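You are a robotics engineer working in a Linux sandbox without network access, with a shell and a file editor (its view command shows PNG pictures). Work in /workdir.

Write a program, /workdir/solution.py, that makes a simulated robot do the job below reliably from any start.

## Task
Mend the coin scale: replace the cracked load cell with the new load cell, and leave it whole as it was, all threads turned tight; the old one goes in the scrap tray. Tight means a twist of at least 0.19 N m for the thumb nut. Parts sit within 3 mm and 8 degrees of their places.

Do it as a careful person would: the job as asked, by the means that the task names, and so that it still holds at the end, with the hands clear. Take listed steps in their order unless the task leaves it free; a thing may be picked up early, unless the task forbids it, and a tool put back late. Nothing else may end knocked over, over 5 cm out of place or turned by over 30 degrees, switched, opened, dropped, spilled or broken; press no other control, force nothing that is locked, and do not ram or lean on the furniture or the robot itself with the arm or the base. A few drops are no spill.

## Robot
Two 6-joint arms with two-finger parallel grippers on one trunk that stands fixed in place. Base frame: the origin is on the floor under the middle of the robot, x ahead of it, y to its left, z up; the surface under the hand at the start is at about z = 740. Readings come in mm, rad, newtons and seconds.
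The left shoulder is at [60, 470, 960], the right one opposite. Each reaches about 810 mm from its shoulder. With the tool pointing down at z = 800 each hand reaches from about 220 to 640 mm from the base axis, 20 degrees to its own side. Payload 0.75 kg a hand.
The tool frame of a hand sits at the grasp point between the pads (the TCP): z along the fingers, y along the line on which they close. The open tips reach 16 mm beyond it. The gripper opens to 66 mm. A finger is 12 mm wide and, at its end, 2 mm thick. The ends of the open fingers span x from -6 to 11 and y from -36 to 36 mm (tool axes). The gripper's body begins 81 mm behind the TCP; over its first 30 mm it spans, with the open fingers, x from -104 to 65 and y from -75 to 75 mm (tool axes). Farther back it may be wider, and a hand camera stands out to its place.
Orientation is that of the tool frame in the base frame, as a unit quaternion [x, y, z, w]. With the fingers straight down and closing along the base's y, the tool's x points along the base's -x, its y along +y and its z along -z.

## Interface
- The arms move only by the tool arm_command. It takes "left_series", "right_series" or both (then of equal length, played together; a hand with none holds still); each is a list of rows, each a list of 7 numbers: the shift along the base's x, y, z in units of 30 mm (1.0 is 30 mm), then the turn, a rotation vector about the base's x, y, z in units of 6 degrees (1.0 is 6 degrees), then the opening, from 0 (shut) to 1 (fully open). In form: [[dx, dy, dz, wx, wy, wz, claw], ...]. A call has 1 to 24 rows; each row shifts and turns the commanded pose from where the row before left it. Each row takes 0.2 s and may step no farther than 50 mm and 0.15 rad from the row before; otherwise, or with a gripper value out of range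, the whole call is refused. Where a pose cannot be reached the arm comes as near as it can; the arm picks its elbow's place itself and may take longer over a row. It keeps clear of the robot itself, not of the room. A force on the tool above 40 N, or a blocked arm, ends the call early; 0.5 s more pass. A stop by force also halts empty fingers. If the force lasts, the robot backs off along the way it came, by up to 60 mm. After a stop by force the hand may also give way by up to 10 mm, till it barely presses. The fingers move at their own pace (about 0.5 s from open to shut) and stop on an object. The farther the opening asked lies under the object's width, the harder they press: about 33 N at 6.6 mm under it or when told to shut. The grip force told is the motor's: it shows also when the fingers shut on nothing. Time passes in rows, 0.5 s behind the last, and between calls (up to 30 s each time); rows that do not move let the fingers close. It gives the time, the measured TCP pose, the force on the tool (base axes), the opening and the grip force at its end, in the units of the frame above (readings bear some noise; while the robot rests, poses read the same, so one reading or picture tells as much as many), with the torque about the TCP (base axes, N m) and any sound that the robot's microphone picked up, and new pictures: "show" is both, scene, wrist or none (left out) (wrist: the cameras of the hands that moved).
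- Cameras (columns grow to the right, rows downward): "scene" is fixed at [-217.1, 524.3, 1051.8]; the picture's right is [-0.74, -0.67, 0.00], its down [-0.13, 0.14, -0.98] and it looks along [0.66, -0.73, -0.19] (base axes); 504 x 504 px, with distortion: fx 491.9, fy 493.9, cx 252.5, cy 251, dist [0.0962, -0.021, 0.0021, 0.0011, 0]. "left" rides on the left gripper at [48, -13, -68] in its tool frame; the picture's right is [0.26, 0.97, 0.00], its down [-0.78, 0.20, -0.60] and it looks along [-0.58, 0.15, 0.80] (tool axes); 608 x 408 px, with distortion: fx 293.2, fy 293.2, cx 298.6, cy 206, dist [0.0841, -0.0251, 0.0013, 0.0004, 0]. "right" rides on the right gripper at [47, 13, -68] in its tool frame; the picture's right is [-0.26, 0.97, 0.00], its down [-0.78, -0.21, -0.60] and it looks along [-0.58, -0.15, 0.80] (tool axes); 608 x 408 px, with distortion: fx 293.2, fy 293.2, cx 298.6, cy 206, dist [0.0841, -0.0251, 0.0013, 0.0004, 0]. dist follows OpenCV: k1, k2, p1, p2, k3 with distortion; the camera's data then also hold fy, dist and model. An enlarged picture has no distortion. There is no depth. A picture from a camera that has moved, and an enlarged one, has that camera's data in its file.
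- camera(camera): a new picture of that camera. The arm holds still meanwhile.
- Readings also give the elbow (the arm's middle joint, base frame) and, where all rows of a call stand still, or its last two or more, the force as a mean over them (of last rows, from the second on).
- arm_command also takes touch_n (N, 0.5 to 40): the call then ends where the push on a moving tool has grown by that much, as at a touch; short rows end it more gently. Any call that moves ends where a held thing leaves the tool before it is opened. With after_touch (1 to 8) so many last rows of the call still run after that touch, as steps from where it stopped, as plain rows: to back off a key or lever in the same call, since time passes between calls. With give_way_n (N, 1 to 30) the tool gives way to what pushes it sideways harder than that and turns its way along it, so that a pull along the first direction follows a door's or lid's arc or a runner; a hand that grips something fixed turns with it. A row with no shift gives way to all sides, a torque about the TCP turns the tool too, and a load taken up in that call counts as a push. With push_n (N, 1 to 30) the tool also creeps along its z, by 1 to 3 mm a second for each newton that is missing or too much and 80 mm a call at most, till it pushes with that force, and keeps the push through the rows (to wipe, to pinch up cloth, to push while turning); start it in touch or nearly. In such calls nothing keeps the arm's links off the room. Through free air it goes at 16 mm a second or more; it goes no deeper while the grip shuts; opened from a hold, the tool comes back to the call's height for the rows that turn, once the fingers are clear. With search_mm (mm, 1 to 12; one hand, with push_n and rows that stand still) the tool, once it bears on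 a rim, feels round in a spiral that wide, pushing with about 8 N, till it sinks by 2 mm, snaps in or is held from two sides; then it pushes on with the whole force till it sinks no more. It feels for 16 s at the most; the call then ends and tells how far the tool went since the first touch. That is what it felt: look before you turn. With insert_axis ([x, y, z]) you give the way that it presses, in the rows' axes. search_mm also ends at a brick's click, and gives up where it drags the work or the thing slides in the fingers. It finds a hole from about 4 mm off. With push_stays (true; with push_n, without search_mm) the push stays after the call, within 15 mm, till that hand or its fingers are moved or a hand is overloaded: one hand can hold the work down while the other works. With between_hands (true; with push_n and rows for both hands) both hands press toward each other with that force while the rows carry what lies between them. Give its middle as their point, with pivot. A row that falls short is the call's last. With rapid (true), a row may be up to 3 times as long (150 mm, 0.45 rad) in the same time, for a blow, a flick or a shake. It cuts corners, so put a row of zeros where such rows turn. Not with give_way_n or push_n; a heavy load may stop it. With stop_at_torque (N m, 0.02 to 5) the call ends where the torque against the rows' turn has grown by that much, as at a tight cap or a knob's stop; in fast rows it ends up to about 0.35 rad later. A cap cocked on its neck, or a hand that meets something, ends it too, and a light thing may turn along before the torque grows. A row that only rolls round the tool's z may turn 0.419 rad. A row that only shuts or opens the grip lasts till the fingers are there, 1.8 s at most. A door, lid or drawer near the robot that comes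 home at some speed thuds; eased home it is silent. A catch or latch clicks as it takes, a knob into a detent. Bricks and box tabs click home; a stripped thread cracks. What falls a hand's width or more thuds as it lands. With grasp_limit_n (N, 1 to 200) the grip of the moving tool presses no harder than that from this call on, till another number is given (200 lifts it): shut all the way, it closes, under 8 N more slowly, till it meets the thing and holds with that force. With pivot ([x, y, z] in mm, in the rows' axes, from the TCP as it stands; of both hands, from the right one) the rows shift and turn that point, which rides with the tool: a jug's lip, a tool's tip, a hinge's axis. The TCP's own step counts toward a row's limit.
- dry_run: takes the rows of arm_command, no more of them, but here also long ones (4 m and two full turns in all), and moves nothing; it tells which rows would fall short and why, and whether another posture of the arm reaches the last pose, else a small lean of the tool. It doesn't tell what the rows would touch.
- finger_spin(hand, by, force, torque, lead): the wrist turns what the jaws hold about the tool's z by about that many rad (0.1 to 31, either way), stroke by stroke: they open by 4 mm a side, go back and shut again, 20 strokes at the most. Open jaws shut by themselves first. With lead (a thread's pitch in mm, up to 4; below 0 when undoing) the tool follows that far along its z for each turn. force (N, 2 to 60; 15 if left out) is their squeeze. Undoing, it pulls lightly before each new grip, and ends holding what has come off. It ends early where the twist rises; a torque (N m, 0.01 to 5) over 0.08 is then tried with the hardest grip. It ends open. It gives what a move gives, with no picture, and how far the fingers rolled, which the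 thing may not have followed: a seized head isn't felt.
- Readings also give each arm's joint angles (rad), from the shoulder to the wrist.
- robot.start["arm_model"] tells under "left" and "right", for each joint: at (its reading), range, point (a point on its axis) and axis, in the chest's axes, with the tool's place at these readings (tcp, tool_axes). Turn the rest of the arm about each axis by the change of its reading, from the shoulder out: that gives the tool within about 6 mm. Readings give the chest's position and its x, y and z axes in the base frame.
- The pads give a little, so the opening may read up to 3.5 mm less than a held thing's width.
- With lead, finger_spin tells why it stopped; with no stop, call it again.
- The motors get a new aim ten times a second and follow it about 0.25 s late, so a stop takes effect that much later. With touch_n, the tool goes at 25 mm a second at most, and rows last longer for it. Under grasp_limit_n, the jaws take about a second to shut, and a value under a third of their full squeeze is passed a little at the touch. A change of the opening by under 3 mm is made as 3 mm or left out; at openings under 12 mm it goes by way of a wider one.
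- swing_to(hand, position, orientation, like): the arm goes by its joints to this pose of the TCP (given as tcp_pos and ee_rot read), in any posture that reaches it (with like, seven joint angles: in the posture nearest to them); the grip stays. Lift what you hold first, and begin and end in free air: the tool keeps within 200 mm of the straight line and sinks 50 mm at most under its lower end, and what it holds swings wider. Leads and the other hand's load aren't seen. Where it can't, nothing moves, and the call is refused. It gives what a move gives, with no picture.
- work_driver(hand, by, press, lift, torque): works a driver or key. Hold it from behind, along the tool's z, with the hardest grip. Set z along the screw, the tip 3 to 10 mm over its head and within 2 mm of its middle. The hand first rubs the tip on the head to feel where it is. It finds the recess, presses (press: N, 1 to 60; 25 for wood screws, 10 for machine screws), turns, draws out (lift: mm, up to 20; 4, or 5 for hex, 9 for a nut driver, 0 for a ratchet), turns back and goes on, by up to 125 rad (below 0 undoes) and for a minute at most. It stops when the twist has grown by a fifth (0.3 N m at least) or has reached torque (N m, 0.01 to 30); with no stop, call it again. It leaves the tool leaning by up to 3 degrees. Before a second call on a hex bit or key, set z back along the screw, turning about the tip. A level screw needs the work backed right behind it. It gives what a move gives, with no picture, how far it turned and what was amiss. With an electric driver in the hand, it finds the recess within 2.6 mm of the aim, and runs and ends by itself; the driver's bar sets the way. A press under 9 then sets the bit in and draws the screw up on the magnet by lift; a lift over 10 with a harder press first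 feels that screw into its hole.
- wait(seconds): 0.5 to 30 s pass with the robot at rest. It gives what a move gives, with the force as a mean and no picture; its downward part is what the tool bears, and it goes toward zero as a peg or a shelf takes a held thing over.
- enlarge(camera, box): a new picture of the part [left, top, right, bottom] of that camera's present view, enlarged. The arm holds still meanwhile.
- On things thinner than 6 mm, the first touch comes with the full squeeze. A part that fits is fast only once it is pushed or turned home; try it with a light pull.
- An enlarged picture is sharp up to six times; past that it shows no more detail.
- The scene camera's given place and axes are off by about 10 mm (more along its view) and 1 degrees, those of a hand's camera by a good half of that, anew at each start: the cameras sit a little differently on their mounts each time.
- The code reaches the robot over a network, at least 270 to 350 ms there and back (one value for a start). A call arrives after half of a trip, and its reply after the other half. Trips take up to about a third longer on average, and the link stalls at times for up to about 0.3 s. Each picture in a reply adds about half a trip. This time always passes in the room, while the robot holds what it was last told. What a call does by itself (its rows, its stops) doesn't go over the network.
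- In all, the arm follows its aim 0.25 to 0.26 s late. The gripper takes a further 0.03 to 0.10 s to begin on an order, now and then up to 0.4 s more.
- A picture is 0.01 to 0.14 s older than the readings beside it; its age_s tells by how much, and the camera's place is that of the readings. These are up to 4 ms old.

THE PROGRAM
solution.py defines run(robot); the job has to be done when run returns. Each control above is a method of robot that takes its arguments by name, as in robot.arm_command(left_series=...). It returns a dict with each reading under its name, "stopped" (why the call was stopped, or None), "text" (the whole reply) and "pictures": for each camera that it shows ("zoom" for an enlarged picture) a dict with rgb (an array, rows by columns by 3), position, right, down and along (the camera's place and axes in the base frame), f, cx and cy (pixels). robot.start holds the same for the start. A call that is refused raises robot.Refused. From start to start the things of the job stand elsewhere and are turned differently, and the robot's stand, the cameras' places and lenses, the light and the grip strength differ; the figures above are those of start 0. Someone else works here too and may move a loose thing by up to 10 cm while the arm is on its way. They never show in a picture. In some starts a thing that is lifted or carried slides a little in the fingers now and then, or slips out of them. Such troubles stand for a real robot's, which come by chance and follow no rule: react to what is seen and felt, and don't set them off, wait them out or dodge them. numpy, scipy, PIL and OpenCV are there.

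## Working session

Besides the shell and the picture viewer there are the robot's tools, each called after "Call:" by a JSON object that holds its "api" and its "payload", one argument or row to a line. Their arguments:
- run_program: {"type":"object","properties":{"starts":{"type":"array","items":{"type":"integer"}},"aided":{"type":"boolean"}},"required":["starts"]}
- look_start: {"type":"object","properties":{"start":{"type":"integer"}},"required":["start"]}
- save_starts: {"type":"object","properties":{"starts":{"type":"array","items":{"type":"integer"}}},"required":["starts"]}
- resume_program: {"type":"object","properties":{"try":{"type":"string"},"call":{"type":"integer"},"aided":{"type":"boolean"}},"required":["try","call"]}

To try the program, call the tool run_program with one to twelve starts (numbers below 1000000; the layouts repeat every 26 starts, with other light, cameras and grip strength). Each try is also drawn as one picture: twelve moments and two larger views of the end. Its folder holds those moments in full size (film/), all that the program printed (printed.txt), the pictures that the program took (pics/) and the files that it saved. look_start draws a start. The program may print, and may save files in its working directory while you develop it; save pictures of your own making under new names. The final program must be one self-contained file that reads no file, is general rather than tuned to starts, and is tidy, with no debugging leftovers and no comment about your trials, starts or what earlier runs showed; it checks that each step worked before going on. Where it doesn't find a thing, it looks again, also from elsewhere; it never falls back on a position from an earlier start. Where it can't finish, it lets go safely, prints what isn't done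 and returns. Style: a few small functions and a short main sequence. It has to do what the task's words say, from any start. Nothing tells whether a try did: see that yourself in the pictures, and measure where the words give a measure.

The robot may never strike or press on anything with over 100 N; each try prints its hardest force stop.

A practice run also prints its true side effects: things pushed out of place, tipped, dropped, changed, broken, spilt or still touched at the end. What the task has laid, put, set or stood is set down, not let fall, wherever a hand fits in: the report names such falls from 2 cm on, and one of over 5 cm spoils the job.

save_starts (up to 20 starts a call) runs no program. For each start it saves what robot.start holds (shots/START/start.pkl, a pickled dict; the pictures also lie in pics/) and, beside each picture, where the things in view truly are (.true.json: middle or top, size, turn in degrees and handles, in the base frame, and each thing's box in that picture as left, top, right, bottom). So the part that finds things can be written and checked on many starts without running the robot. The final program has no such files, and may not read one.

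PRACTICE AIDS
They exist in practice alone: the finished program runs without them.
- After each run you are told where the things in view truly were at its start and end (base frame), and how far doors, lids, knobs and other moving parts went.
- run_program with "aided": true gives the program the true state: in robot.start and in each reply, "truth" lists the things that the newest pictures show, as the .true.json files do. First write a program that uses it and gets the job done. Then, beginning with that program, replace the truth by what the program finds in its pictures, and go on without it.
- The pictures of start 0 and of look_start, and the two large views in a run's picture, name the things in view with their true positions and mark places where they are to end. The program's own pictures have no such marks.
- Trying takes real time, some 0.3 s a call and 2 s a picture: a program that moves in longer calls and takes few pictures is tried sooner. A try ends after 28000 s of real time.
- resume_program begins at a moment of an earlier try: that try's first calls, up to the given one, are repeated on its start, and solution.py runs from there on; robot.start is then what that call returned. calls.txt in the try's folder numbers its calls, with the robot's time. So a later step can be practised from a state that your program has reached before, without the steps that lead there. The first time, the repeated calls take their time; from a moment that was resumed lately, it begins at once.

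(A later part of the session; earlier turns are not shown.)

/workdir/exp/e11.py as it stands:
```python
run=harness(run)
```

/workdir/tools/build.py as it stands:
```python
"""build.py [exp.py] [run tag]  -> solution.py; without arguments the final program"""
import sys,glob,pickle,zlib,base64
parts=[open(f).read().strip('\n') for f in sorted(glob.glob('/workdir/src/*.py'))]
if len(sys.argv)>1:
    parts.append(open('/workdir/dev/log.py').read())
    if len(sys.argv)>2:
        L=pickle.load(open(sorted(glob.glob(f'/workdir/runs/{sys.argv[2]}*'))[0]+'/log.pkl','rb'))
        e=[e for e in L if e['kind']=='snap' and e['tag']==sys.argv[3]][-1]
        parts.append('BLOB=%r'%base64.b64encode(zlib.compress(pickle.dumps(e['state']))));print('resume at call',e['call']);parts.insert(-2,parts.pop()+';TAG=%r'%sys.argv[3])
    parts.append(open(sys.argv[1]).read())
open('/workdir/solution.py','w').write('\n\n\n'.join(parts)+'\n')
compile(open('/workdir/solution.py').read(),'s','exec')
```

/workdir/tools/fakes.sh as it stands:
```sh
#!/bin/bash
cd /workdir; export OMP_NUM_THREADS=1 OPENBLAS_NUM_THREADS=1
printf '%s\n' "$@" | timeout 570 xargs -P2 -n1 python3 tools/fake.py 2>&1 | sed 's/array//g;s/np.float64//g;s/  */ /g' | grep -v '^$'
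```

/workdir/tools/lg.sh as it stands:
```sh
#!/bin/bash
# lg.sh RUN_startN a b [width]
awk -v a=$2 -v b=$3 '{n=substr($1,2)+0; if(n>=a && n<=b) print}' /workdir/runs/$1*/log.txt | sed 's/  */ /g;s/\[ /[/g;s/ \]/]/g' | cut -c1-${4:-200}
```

```bash
cd /workdir; cat dev/log.py; grep -n "6[6-9][0-9]\.\|7[0-2][0-9]\." runs/031_start64/calls.txt | head -5; head -5 runs/031_start64/log.txt | cut -c1-250; wc -l runs/031_start64/log.txt
```

```text
# ================================================================ development only
import pickle,time,os,traceback,base64,zlib
np.set_printoptions(suppress=True,precision=2,linewidth=220)
_f=open('log.txt','w');LOG=[];CALL=[0,0.0];TRUTH={}
def say(*a): print('[%d %.0fs]'%tuple(CALL),*a,file=_f,flush=True)
class Spy:
    def __init__(s,r): s._r=r;s.start=r.start;s.Refused=r.Refused
    def __getattr__(s,n):
        f=getattr(s._r,n)
        def g(**kw):
            CALL[0]+=1;r=f(**kw);CALL[1]=r.get('clock',CALL[1])
            t=r.get('truth')
            if t: TRUTH['t']=t if isinstance(t,list) else t['things']
            if n in('camera','enlarge'): LOG.append(dict(kind='shot',call=CALL[0]))
            if n not in('arm_command','camera','wait','enlarge') or r.get('stopped') or 'sound' in r.get('text',''): say(n,{k:v for k,v in kw.items() if 'series' not in k},'->',' | '.join(l for l in r['text'].split('\n') if not l.startswith(('left_','right_','chest','clock'))))
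            return r
        return g
def truth(name):
    return [t for t in TRUTH.get('t',[]) if t['name']==name]
def s6(T): return np.r_[T[:3,3],turn_of(at(yaw=-yaw_of(T))@T)[:2],yaw_of(T)]
def wrap(cls,name,after):
    f=getattr(cls,name) if cls else globals()[name]
    def g(*a,**k):
        r=f(*a,**k);after(r,*a,**k);return r
    if cls: setattr(cls,name,g)
    else: globals()[name]=g
FIT=[None]
def _photo(r,arm): r.call=CALL[0];r.hand=arm.name;r.width=round(arm.width)
wrap(Arm,'photo',_photo)
def _find(r,photo,shape,guess,blockers,spread,reach=0,still=False):
    FIT[0]=r;LOG.append(dict(kind='fit',call=photo.call,hand=photo.hand,T=r[0],guess=guess,share=r[1],px=photo.outline(shape,r[0],blockers)[1].astype(np.float32),px0=photo.outline(shape,guess,blockers)[1].astype(np.float32),spread=spread,reach=reach))
wrap(None,'find',_find)
_learn=Arm.learn
def learn(arm,seen,noise):
    m=gap(arm.now,seen);ok=_learn(arm,seen,noise);say('  scale',arm.name,'share %.2f'%FIT[0][1],'miss',m,'sd',np.sqrt(np.diag(noise)),'' if ok else 'REFUSED');return ok
Arm.learn=learn
def _sight(r,bench,arm,photo,start=None):
    if not r: say('  scale not seen, share %.2f'%FIT[0][1],len(LOG[-1]['px']))
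    LOG.append(dict(kind='look',call=photo.call,hand=arm.name,view=arm.view,mount=arm.mount,q=arm.q,width=arm.width,things=[(t.name,t.pose,t.holder and t.holder.name,t.seated) for t in bench.things],truth=TRUTH.get('t')))
wrap(Bench,'sight_scale',_sight)
def _spot(r,bench,arm,photo,thing,*a,**k):
    L=LOG[-1];say('  spot',thing.name,'held' if thing.holder else '',r,'share %.2f'%FIT[0][1],'n',len(L['px']),'moved',six(inv(L['guess'])@L['T']),'at',s6(arm.now@thing.pose if thing.holder else thing.pose))
wrap(Bench,'spot',_spot)
MERIT=[0]
def _weigh(r,*a): MERIT[0]=max(MERIT[0],r[0])
wrap(None,'weigh',_weigh)
def _disc(r,thing,sights,spot,radius,turns=UPRIGHT):
    merit,MERIT[0]=MERIT[0],0
    say('  discover',thing.name,r,'merit %.2f'%merit,len(sights),'views',s6(thing.pose),'up',thing.pose[2,:3],'truth',[(t['centre'],t['yaw']) for t in truth(thing.name)])
    LOG.append(dict(kind='disc',call=CALL[0],name=thing.name,pose=thing.pose,found=r,spot=spot,radius=radius,upright=turns is UPRIGHT,before=BEFORE[0],sights=[(p.call,p.hand,[(NAMES.get(id(s),p.width),T,m) for s,T,m in b],v) for p,b,v in sights]))
    for p,b,v in sights if r else (): LOG.append(dict(kind='fit',call=p.call,hand=p.hand,T=v@thing.pose,guess=v@thing.pose,share=merit,px=p.outline(thing.shape,v@thing.pose,b)[1]))
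NAMES={id(globals()[k]):k for k in 'BASE CELL PLATE NUT CARRIER SCOOP TRAY'.split()}
wrap(None,'discover',_disc)
BEFORE=[None];_discover=discover
def discover(thing,*a): BEFORE[0]=thing.pose;return _discover(thing,*a)
def _hunt(r,photo,view,shape,anchor,pixels,blockers,spread,rests=None):
    say('  hunt',len(pixels),[round(f[1],2) for f in r])
wrap(None,'hunt',_hunt)
Arm.force=property(lambda a:np.array(a.reply[a.name+'_contact_force']));Arm.moment=property(lambda a:np.array(a.reply[a.name+'_moment']))
def _follow(r,arm,path,free=True,**o):
    if not len(path): return
    LOG.append(dict(kind='move',call=CALL[0],hand=arm.name,aim=arm.aim,rub=arm.rub,q=arm.q,goal=path[-1],lag=arm.lag,sag=arm.sag,free=free,stop=r,J=arm.forward(arm.q)[1],T=arm.forward(arm.q)[0],width=arm.width,F=arm.force,M=arm.moment,n=len(path),opts=o))
    g=arm.placed(path[-1]);say('move',arm.name,len(path),'to',g[:3,3],'err',gap(g,arm.now),'bend %.2f'%arm.q[2],'F',arm.force,'M',arm.moment,'w',arm.width,o or '',r or '')
wrap(Arm,'follow',_follow)
def _open(r,arm,width,**o): say('open',arm.name,width,'->',arm.width,arm.reply[arm.name+'_grasp_force'],'F',arm.force,'M',arm.moment,'at',arm.now[:3,3])
wrap(Arm,'open',_open)
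def snapshot(bench,tag):
    S=dict(arms=[{k:v for k,v in a.__dict__.items() if k not in('robot','reply')} for a in bench.arms],free=bench.free,things=[{k:(v and v.name if k=='holder' else v) for k,v in t.__dict__.items() if k in('pose','seated','holder','lost','width')} for t in bench.things],call=CALL[0])
    LOG.append(dict(kind='snap',tag=tag,call=CALL[0],state=S));say('=== snapshot',tag)
def restore(bench,blob):
    S=pickle.loads(zlib.decompress(base64.b64decode(blob)))
    for a,d in zip(bench.arms,S['arms']):
        a.__dict__.update(d)
    bench.free=S['free'];CALL[0]=S['call']
    for t,d in zip(bench.things,S['things']):
        t.__dict__.update(d);t.lost=d.get('lost',t.pose is None);t.holder=t.holder and [a for a in bench.arms if a.name==t.holder][0]
def harness(main):
    def run(robot):
        t=time.process_time()
        try: main(Spy(robot))
        except Exception: say(traceback.format_exc());print(traceback.format_exc()[-600:])
        finally: say('cpu',time.process_time()-t);pickle.dump(LOG,open('log.pkl','wb'))
    return run
def _route(r,bench,thing,places):
    say('ROUTE',thing.name,r[0].name,'tilts %d %d'%(180-tilt_of(thing.pose@r[1]),180-tilt_of(r[2]@r[1])),'up',thing.pose[2,:3].round(1),r[2][2,:3].round(1),'grip at',r[1][:3,3],'x',r[1][:3,0],'from',s6(thing.pose),'to',s6(r[2]),'whole' if r[3] else 'half')
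wrap(None,'route',_route)
def _spin(r,s,bench,nut): say('SPINNER',s.arm.name,'lean',s.lean,'span',s.span,'middle',s.middle)
wrap(Spinner,'__init__',_spin)
def _meas(r,s,photo): say('HEIGHT %.2f'%s.height,r,'yaw',s.yaw)
wrap(Spinner,'spot',_meas)
def _swing(r,s,angle,step,down=0,**o): say('SWING %.0f step %d down %.1f -> yaw %.1f'%(angle,step,down,s.yaw),'off',gap(s.hand(s.yaw),s.arm.now))
wrap(Spinner,'swing',_swing)
def _ho(r,bench,arm,thing,seat): say('OVER',thing.name,'depth',thing.depth,gap(seat,arm.now@thing.pose))
wrap(None,'off_seat',_ho)
def _cu(r,arm,photo,point): r.call=CALL[0];r.hand=arm.name;r.width=round(arm.width)
wrap(Arm,'close_up',_cu)
def _tight(r,s,torque): say('TIGHT',s.nut.seat[0,3],torque,'turned %.0f'%r,'height %.2f'%s.height)
wrap(Spinner,'tighten',_tight)
_init=Trouble.__init__
def _tr(s,*a): say('TROUBLE',*a,[f.name for f in traceback.extract_stack()[-8:-1] if f.name!='g']);_init(s,*a)
Trouble.__init__=_tr
BENCH=[None];STEP=[0];SKIP=[0];BLOB=globals().get('BLOB')
_attempt,_survey=attempt,survey
def attempt(bench,step,*things):
    STEP[0]+=1
    if STEP[0]<=SKIP[0]: return
    _attempt(bench,step,*things);snapshot(bench,'s%d'%STEP[0]);say('DONE',STEP[0],step.__name__,things[0].name)
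def survey(bench):
    if BLOB:
        restore(bench,BLOB);SKIP[0]=int(TAG[1:])
        for a in bench.arms: a.read(a.robot.start)
    else: _survey(bench);snapshot(bench,'s0')
263:263 660.9 s arm_command
264:264 661.2 s camera
265:265 662.2 s enlarge
266:266 664.4 s arm_command
267:267 666.7 s arm_command
[1 4s] move left 18 to [270. 450. 221.] err [ 0.42 -1.58 -2.03  0.43 -0.2   0.05] bend 2.12 F [ 4.1 -1.2  2. ] M [-0.02  0.07  0.06] w 66.0  
[2 10s] move right 22 to [ 270. -450.  221.] err [-0.31 -0.01 -1.91 -0.39 -0.06 -0.13] bend 2.12 F [3.1 1.4 1.1] M [-0.01  0.   -0.07] w 66.0  
[3 14s] move right 17 to [ 370. -120.  221.] err [-0.05 -0.39  0.5  -0.46  0.22  0.17] bend 1.21 F [-4.1 -5.3 -1.6] M [ 0.01 -0.04  0.05] w 66.0  
[4 15s] open right 15 -> 15.2 0.0 F [0.9 0.8 0.5] M [-0.03  0.03  0.06] at [ 370.47 -120.43  221.53]
[6 18s] open right 40 -> 40.2 0.1 F [ 0.3  1.3 -0.4] M [ 0.02 -0.08  0.  ] at [ 370.79 -120.01  221.38]
579 runs/031_start64/log.txt
```

```bash
cd /workdir; tools/lg.sh 031_start64 268 292 230; echo; grep -n TROUBLE runs/031_start82/log.txt runs/031_start64/log.txt runs/031_start78/log.txt| cut -c1-200
```

```text
[268 667s] scale not seen, share 0.00 0
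[268 667s] spot thumb nut True share 0.73 n 165 moved [-4.21 -0.51 -2.9 -1.08 -0.09 0.16] at [-104.08 245.9 12.45 88.92 0.58 -90.37]
[268 667s] NOTE down l want [-108. 240. 13.] 666s pose [-111. 246. 13.] up [-0.01 1. 0.02] truth [([347.0, 276.0, 762.0], 90)]
[268 667s] ROUTE thumb nut left tilts 43 45 up [-0. 1. 0.] [0. 0. 1.] grip at [-0. 11.61 14.99] x [-0. -0.71 0.71] from [-104.08 245.9 12.45 88.92 0.58 -90.37] to [-28. 232. 0. 0. 0. 0.] half
[271 689s] move left 49 to [-118.85 245.6 59.5] err [1.03 -0.3 1.58 -0.49 0.28 0.31] bend 2.32 F [-0.4 -1. 1.4] M [0.05 -0.05 0.02] w 40.3 
[272 689s] scale not seen, share 0.00 0
[272 689s] spot thumb nut True share 0.76 n 92 moved [-0.44 -0.42 1.28 0.87 0.03 0.02] at [-104.5 246.34 13.96 90.86 0.63 -90.37]
[273 692s] move left 4 to [-119.66 246.09 49.55] err [-1.12 0.89 -1.7 0.14 0.33 -0.12] bend 2.33 F [-1.9 2.2 2.8] M [0.02 0.09 -0.02] w 40.3 
[274 692s] scale not seen, share 0.00 0
[274 692s] spot thumb nut True share 0.77 n 138 moved [-0.07 -0.41 -0.85 1.19 -0.03 0.61] at [-104.91 246.48 13.15 91.19 0.55 -89.71]
[275 694s] move left 3 to [-120.13 246.24 24.44] err [0.09 -1.26 0.13 -0.08 0.26 -0.14] bend 2.31 F [-1.5 2. 2.8] M [0.01 0.09 -0.01] w 40.3 
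[276 695s] open left 0 -> 24.8 33.1 F [-0.2 -0.2 -0.1] M [0. -0.12 -0.02] at [-119.75 245.14 24.24]
[277 698s] arm_command {} -> left joints allow a turn about the tool's z of: [5.76, -0.175] | stopped in row 4 (left hand): the held thing left the tool; the commanded pose is now the measured one
[277 698s] move left 4 to [-119.75 245.14 41.24] err [0.51 -1.47 -0.39 -0.39 -0.08 -0.15] bend 2.32 F [-0.8 0.8 0.9] M [0.01 -0.01 0.] w 0.0 stopped in row 4 (left hand): the held thing left the tool; the commanded pose is now the
[277 698s] TROUBLE the thumb nut is not in the fingers ['lift', 'draw_up', 'go', 'check_move', 'check_grip', 'lose', '_tr1']
[278 700s] move left 3 to [-119.23 243.66 70.86] err [0.32 0.86 -0.44 0.08 -0.15 0.27] bend 2.33 F [2.4 -2.5 -4.9] M [-0.05 -0.07 0.08] w 10.0 {'opening': 10.0} 
[280 709s] move left 35 to [-110.86 212.69 175.75] err [-0.9 0.84 1.09 -0.06 0.13 -0.21] bend 1.77 F [3.9 -3.6 -0.6] M [0. -0.05 0.04] w 66.0 
[281 709s] scale not seen, share 0.00 0
[282 713s] move left 12 to [-141.89 243.71 175.75] err [-0.7 -0.31 0.11 0.03 0.05 -0.05] bend 1.75 F [-2.8 1.7 -0.5] M [-0.02 -0.03 0.07] w 66.0 
[283 713s] scale not seen, share 0.00 9
[284 718s] move left 19 to [-83.99 259.22 175.75] err [-1.11 -0.51 0.63 -0.13 -0.17 -0.32] bend 1.77 F [4.3 -3.5 0.4] M [0.02 0.05 0.1] w 66.0 
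[285 718s] scale left share 0.72 miss [1.68 3.88 1.25 -0.49 0.53 -0.41] sd [4.59 6.32 3.11 1.38 0.85 1.04] 
[285 718s] hunt 1 [np.float64(0.79), np.float64(0.79), np.float64(0.79), np.float64(0.76), np.float64(0.76), np.float64(0.76), np.float64(0.54), np.float64(0.46), np.float64(0.46), np.float64(0.46)]
[285 718s] hunt 1 [np.float64(0.78), np.float64(0.78), np.float64(0.78), np.float64(0.74), np.float64(0.73), np.float64(0.73), np.float64(0.38), np.float64(0.33), np.float64(0.33), np.float64(0.33)]
[285 718s] hunt 1 [np.float64(0.79), np.float64(0.79), np.float64(0.79), np.float64(0.78), np.float64(0.78), np.float64(0.78), np.float64(0.5), np.float64(0.49), np.float64(0.49), np.float64(0.46)]
[285 718s] discover thumb nut True merit 1.80 3 views [-133.82 240.8 12.13 176.33 0. 162.71] up [0. 0.06 -1.] truth [([430.0, 102.0, 814.0], -90.0), ([324.0, 271.0, 755.0], 155.0)]
[287 730s] move left 30 to [-133.63 238.16 63.5] err [-0.58 0.29 0.67 0.19 0.18 -0.17] bend 2.03 F [1.4 0. 2.6] M [0. 0.04 -0.04] w 66.0 
[288 730s] scale not seen, share 0.00 0
[289 735s] move left 13 to [-136.58 241.2 63.58] err [-1.42 1.33 -0.45 -0.1 0.28 -0.25] bend 1.86 F [-3.2 3.3 1.5] M [0.02 0.11 0.08] w 66.0 
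[290 735s] scale not seen, share 0.00 0
[291 740s] move left 21 to [-131.21 242.64 63.58] err [0.1 0.13 -0.04 0.09 -0.04 -0.03] bend 2.01 F [-0.2 -1.1 2.2] M [0.02 0.01 0.04] w 66.0 
[292 740s] scale not seen, share 0.00 0
[292 740s] hunt 1 [np.float64(0.79), np.float64(0.79), np.float64(0.79), np.float64(0.75), np.float64(0.75), np.float64(0.75), np.float64(0.45), np.float64(0.43), np.float64(0.43), np.float64(0.43)]
[292 740s] hunt 1 [np.float64(0.77), np.float64(0.77), np.float64(0.76), np.float64(0.71), np.float64(0.71), np.float64(0.71), np.float64(0.44), np.float64(0.42), np.float64(0.42), np.float64(0.42)]
[292 740s] hunt 1 [np.float64(0.78), np.float64(0.78), np.float64(0.78), np.float64(0.78), np.float64(0.78), np.float64(0.78), np.float64(0.47), np.float64(0.47), np.float64(0.47), np.float64(0.43)]
[292 740s] discover thumb nut True merit 1.71 3 views [-133.89 241.3 13.84 178.16 0. -49.1] up [0. 0.03 -1.] truth [([430.0, 102.0, 814.0], -90.0), ([324.0, 271.0, 755.0], 155.0)]
[292 740s] SPINNER left lean 0 span 320 middle 325
[292 740s] ROUTE thumb nut left tilts 38 50 up [0. 0. -1.] [0. 1. 0.] grip at [-0. 7.71 -6.59] x [-0. 0.77 0.64] from [-133.89 241.3 13.84 178.16 0. -49.1] to [-72.75 309.63 13. 90. 0. -30.] half

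runs/031_start82/log.txt:408:[239 550s] TROUBLE the thumb nut is not in the fingers ['attempt', 'step', 'take', 'lift', 'check_grip', 'lose', '_tr1']
runs/031_start82/log.txt:518:[320 792s] TROUBLE the thumb nut is not in the fingers ['set_down', 'hover', 'travel', 'check_move', 'check_grip', 'lose', '_tr1']
runs/031_start64/log.txt:90:[64 143s] TROUBLE the scoop carrier is not in the fingers ['set_down', 'hover', 'travel', 'check_move', 'check_grip', 'lose', '_tr1']
runs/031_start64/log.txt:420:[277 698s] TROUBLE the thumb nut is not in the fingers ['lift', 'draw_up', 'go', 'check_move', 'check_grip', 'lose', '_tr1']
runs/031_start64/log.txt:507:[341 877s] TROUBLE the thumb nut is not in the fingers ['set_down', 'lower', 'release', 'check_grip', 'lose', '_tr1']
runs/031_start78/log.txt:345:[207 497s] TROUBLE the thumb nut is not in the fingers ['attempt', 'step', 'take', 'lift', 'check_grip', 'lose', '_tr1']
runs/031_start78/log.txt:444:[275 701s] TROUBLE the left hand cannot get to its place ['recover', 'fetch', 'bring', 'take', 'reach_for', 'trim', '_tr1']
```

```bash
cd /workdir; cp -r src old/src_l; python3 tools/build.py exp/e11.py; tools/fakes.sh 0 2 | cut -c1-200 | tail -30
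```

```text
Trouble: the scoop carrier does not sit right.
0 OK 993s calls 475 cpu 9 max 0 [(-0.09), (-0.08)]
2 OK 1192s calls 574 cpu 17 max 7 [(-0.08), (-0.08)]
```

```bash
cd /workdir; cat src/10_geometry.py src/20_models.py
```

```text
"""Replace the coin scale's cracked load cell.

Every pose comes from fitting the edges of a known shape to a hand camera's picture. The scale shows in nearly
every picture, so each arm keeps learning its own errors from it. The main sequence is in run, at the end."""
import copy
from functools import lru_cache
from itertools import islice, product

import cv2
import numpy as np
from scipy.spatial import ConvexHull
from scipy.spatial.transform import Rotation

inv, norm, SAME = np.linalg.inv, np.linalg.norm, np.eye(4)


# ---------------------------------------------------------------- poses (4 x 4; mm, degrees)

def pose(shift=(0, 0, 0), turn=(0, 0, 0)):
    T = np.eye(4)
    T[:3, :3], T[:3, 3] = cv2.Rodrigues(np.radians(np.array(turn, float)))[0], shift
    return T


def at(x=0, y=0, z=0, yaw=0):
    return pose((x, y, z), (0, 0, yaw))


def turn_of(T):
    return Rotation.from_matrix(T[:3, :3]).as_rotvec(degrees=True)


def six(T):
    return np.r_[T[:3, 3], turn_of(T)]


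def gap(A, B):
    """The shift and turn, in the outer axes, that take pose A to pose B."""
    return np.r_[B[:3, 3] - A[:3, 3], turn_of(B @ inv(A))]


def nudged(T, step):
    """The pose T after a shift, and a turn about its own origin, both in the outer axes."""
    return pose(T[:3, 3] + step[:3], step[3:]) @ pose(-T[:3, 3]) @ T


def carry(T, points):
    return np.asarray(points, float) @ T[:3, :3].T + T[:3, 3]


def raised(T, height):
    return at(z=height) @ T


def yaw_of(T):
    return np.degrees(np.arctan2(T[1, 0] - T[0, 1], T[0, 0] + T[1, 1]))


def levelled(T):
    return at(*T[:3, 3], yaw_of(T))


def tilt_of(T):
    return np.degrees(np.arccos(np.clip(T[2, 2], -1, 1)))


# ---------------------------------------------------------------- shapes

def ring(x, y, z, half_x, half_y, radius=0, steps=6):
    """The outline of a level rectangle with round corners."""
    points = []
    for k, (sx, sy) in enumerate([(1, 1), (-1, 1), (-1, -1), (1, -1)]):
        for a in (k + np.linspace(0, 1, steps + 1 if radius else 1)) * np.pi / 2:
            points.append((x + sx * (half_x - radius) + radius * np.cos(a),
                           y + sy * (half_y - radius) + radius * np.sin(a), z))
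    return np.array(points)


def circle(x, y, z, radius):
    return ring(x, y, z, radius, radius, radius, 8 if radius > 6 else 4)


def block(x, y, half_x, half_y, bottom, top, radius=0):
    return np.vstack([ring(x, y, z, half_x, half_y, radius) for z in (bottom, top)])


def slab(x, y, half_x, half_y, bottom, top, radius):
    """A block with all its edges rounded."""
    rings = []
    for a in np.radians([0, 30, 60, 90]):
        out, rise = radius * np.cos(a) + 0.05, radius * (1 - np.sin(a))
        rings += [ring(x, y, z, half_x - radius + out, half_y - radius + out, out, 3)
                  for z in (bottom + rise, top - rise)]
    return np.vstack(rings)


def post(x, y, radius, bottom, top):
    return np.vstack([circle(x, y, z, radius) for z in (bottom, top)])


def pin(x, y, radius, bottom, top):
    """A post with a round tip."""
    return np.vstack([post(x, y, radius, bottom, top - radius), circle(x, y, top - 0.4 * radius, 0.8 * radius),
                      circle(x, y, top, 0.3 * radius)])


class Shape:
    """Convex solids and outlines drawn on them, as the edge points that a camera can see."""

    def __init__(self, solids, outlines=(), spacing=2.0, above=-np.inf):
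        self.corners, self.planes, edges = [np.array(s, float) for s in solids], [], []
        for points in self.corners:
            hull = ConvexHull(points)
            self.planes.append(np.unique(hull.equations.round(5), axis=0))
            for i, j in ((i, j) for i, near in enumerate(hull.neighbors) for j in near if i < j):
                n, m = hull.equations[[i, j], :3]
                if n @ m < 0.9995:
                    a, b = points[np.intersect1d(hull.simplices[i], hull.simplices[j])]
                    edges.append((a, b, n, m, n @ m < 0.8))
        for line, n in outlines:
            edges += [(a, b, n, n, True) for a, b in zip(line, np.roll(line, 1, 0)) if norm(a - b) > 1e-6]
        rows = []
        for a, b, n, m, sharp in edges:
            count = int(np.ceil(norm(b - a) / spacing))
            rows += [np.r_[a + (b - a) * (k + 0.5) / count, (b - a) / count, n, m, sharp] for k in range(count)]
        rows = np.array([row for row in rows if row[2] > above])
        self.points, self.steps, self.sharp = rows[:, :3], rows[:, 3:6], rows[:, 12] > 0
        self.normals, self.half = rows[:, 6:12].reshape(-1, 2, 3), np.ptp(np.vstack(solids), axis=0) / 2
        self.middle = np.vstack(solids).min(0) + self.half

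    def hides(self, eye, points, margin=-0.25):
        """Which points lie behind the solids, grown by margin, as seen from eye."""
        hidden = np.zeros(len(points), bool)
        for planes in self.planes:
            start = planes[:, :3] @ eye + planes[:, 3] - margin
            slope = (points - eye) @ planes[:, :3].T
            cut = -start / np.where(np.abs(slope) < 1e-9, 1e-9, slope)
            enter = np.where(slope < 0, cut, 0).max(1).clip(0)
            hidden |= enter < np.where(slope >= 0, cut, 1).min(1).clip(None, 1)
        return hidden

    def holds(self, points, margin):
        """Whether any of the points lies in the solids, grown by margin."""
        points = points[(np.abs(points - self.middle) < self.half + margin).all(1)]
        return len(points) > 0 and any(((points @ p[:, :3].T + p[:, 3]).max(1) < margin).any() for p in self.planes)

    def touches(self, other, T, margin):
        """Whether it comes that near to another shape, whose pose in its axes is T."""
        apart = np.abs(carry(T, other.middle) - self.middle) - self.half - np.abs(T[:3, :3]) @ other.half
        return apart.max() < margin and (
            self.holds(carry(T, other.points), margin) or other.holds(carry(inv(T), self.points), margin))

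    def seen_from(self, eye):
        facing = np.einsum('ijk,ik->ij', self.normals, eye - self.points) > 0
        index = np.flatnonzero(np.where(self.sharp, facing.any(1), facing[:, 0] != facing[:, 1]))
        return index[~self.hides(eye, self.points[index])]


def joined(placed):
    """One shape out of several (shape, pose)."""
    whole = copy.copy(placed[0][0])
    whole.planes = [planes @ inv(T) for shape, T in placed for planes in shape.planes]
    whole.points = np.vstack([carry(T, shape.points) for shape, T in placed])
    whole.steps = np.vstack([shape.steps @ T[:3, :3].T for shape, T in placed])
    whole.normals = np.vstack([shape.normals @ T[:3, :3].T for shape, T in placed])
    whole.sharp = np.concatenate([shape.sharp for shape, _ in placed])
    return whole
# ---------------------------------------------------------------- the things, in their own axes
# The scale's axes start on the board under the middle of its base; y runs toward the clamp.

UP, DOWN = np.array([0, 0, 1.0]), pose(turn=(0, 180, 0))
STUD_X, STUD_Y, STUD_TOP = 28, 72, 68
ON_PINS, ON_CELL, ON_CARRIER, IN_TRAY = at(0, 27, 28), at(0, -52, 22), at(z=11.9), at(z=4)
THREAD, PITCH = 6, 1

BASE = Shape([slab(0, 0, 68, 108.1, 3.3, 15.9, 3.8), slab(0, 71.9, 37.9, 21.9, 14, 28, 1.2),
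              slab(-53.2, -33, 12.9, 64.9, 13, 24.6, 1.9), post(0, -25, 5.9, 15.9, 26.4)]
             + [block(s * 72.2, 0, 3.8, 64.5, 0, 4.4) for s in (-1, 1)]
             + [block(0, s * 112.4, 40.7, 3.6, 0, 4.4) for s in (-1, 1)]
             + [post(s * STUD_X, STUD_Y, 2.9, 28, STUD_TOP) for s in (-1, 1)]
             + [pin(0, STUD_Y + s * 12, 3, 28, 38) for s in (-1, 1)],
             [(ring(-53.2, -0.9, 24.9, 7.6, 24.9, 1.5), UP), (ring(0, STUD_Y, 28, 5.9, 5.9), UP)], above=5)
CELL = Shape([block(0, 0, 10.9, 64.85, 0, 22), block(0, -52, 5, 5, 22, 32.5)],
             [(circle(0, y, 22, 3.6), UP) for y in (33, 57)]
             + [(ring(0, 0, 22, 8, 15), UP), (ring(0, -30, 22, 9, 13), UP)])
LABELS = np.array([(x, y, 22) for x, y in product((-6, 0, 6), range(-41, -17, 3))]
                  + [(x, y, z) for x, y, z in product((-10.9, 10.9), range(-48, -26, 3), (5, 11, 17))])
PLATE = Shape([block(0, 0, 13.85, 38.85, 0.25, 8.7)],
              [(circle(0, y, z, 4), n) for y in (-STUD_X, STUD_X) for z, n in ((8.7, UP), (0.25, -UP))])
NUT = Shape([np.vstack([post(0, 0, 13, 4.95, 11.8), post(0, 0, 12.16, 4, 13)]), post(0, 0, 6.8, 0, 4)],
            [(circle(0, 0, 13, 3.45), UP), (circle(0, 0, 0, 4.4), -UP)])
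CARRIER = Shape([np.vstack([block(0, 0, 15, 30, 0, 18.5), ring(0, 0, 20, 13.9, 28.9)])],
                [(ring(0, 0, 20, 14.8, 7.7), UP), (ring(0, 0, 0, 5.8, 5.8), -UP)])
SCOOP = Shape([np.vstack([block(0, 0, 28, 51.4, 12.9, 27.2, 10.3), ring(0, 0, 8.9, 26.1, 49.5, 8.4)]),
               block(0, 0, 16.5, 32.4, 0, 8.9)])
TRAY = Shape([block(0, 0, 50, 95, 0, 4)] + [block(s * 48.5, 0, 1.5, 88, 4, 30) for s in (-1, 1)]
             + [block(0, s * 93.5, 43, 1.5, 4, 30) for s in (-1, 1)], spacing=4, above=29)

FINGER = np.array([(-1.9, 0.25, 16.9), (8, 0.25, 16.9), (-1.9, 1.8, 16.9), (8, 1.8, 16.9),
                   (-20.6, 5.25, -36.3), (18.7, 5.25, -36.3), (-20.6, 24.6, -36.3), (18.7, 24.6, -36.3),
                   (-26, 7, -56), (26, 7, -51), (-26, 32, -56), (26, 32, -51)])
PALM = Shape([block(0, 0, 32, 75, -111, -78), block(-65, 0, 40, 35, -140, -81), block(50, 0, 16, 30, -90, -56)],
             spacing=8)
BEHIND = Shape([[(x, y, z) for x, z in ((110, -20), (310, 340), (500, 340), (500, -20)) for y in (-600, 600)]],
               spacing=200)


def over_ground(points):
    """How high the points are above the board or, beside it, the table."""
    return points[:, 2] + 9 * (np.abs(points[:, :2] - (-45, 0)) > (145, 370)).any(1)


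@lru_cache(maxsize=None)
def fingers(width, corners=len(FINGER)):
    """Both fingers in the tool's axes; the first eight corners are the wedges that the camera sees."""
    return Shape([(FINGER[:corners] + [0, width / 2, 0]) * [1, side, 1] for side in (1, -1)], above=-31)
```

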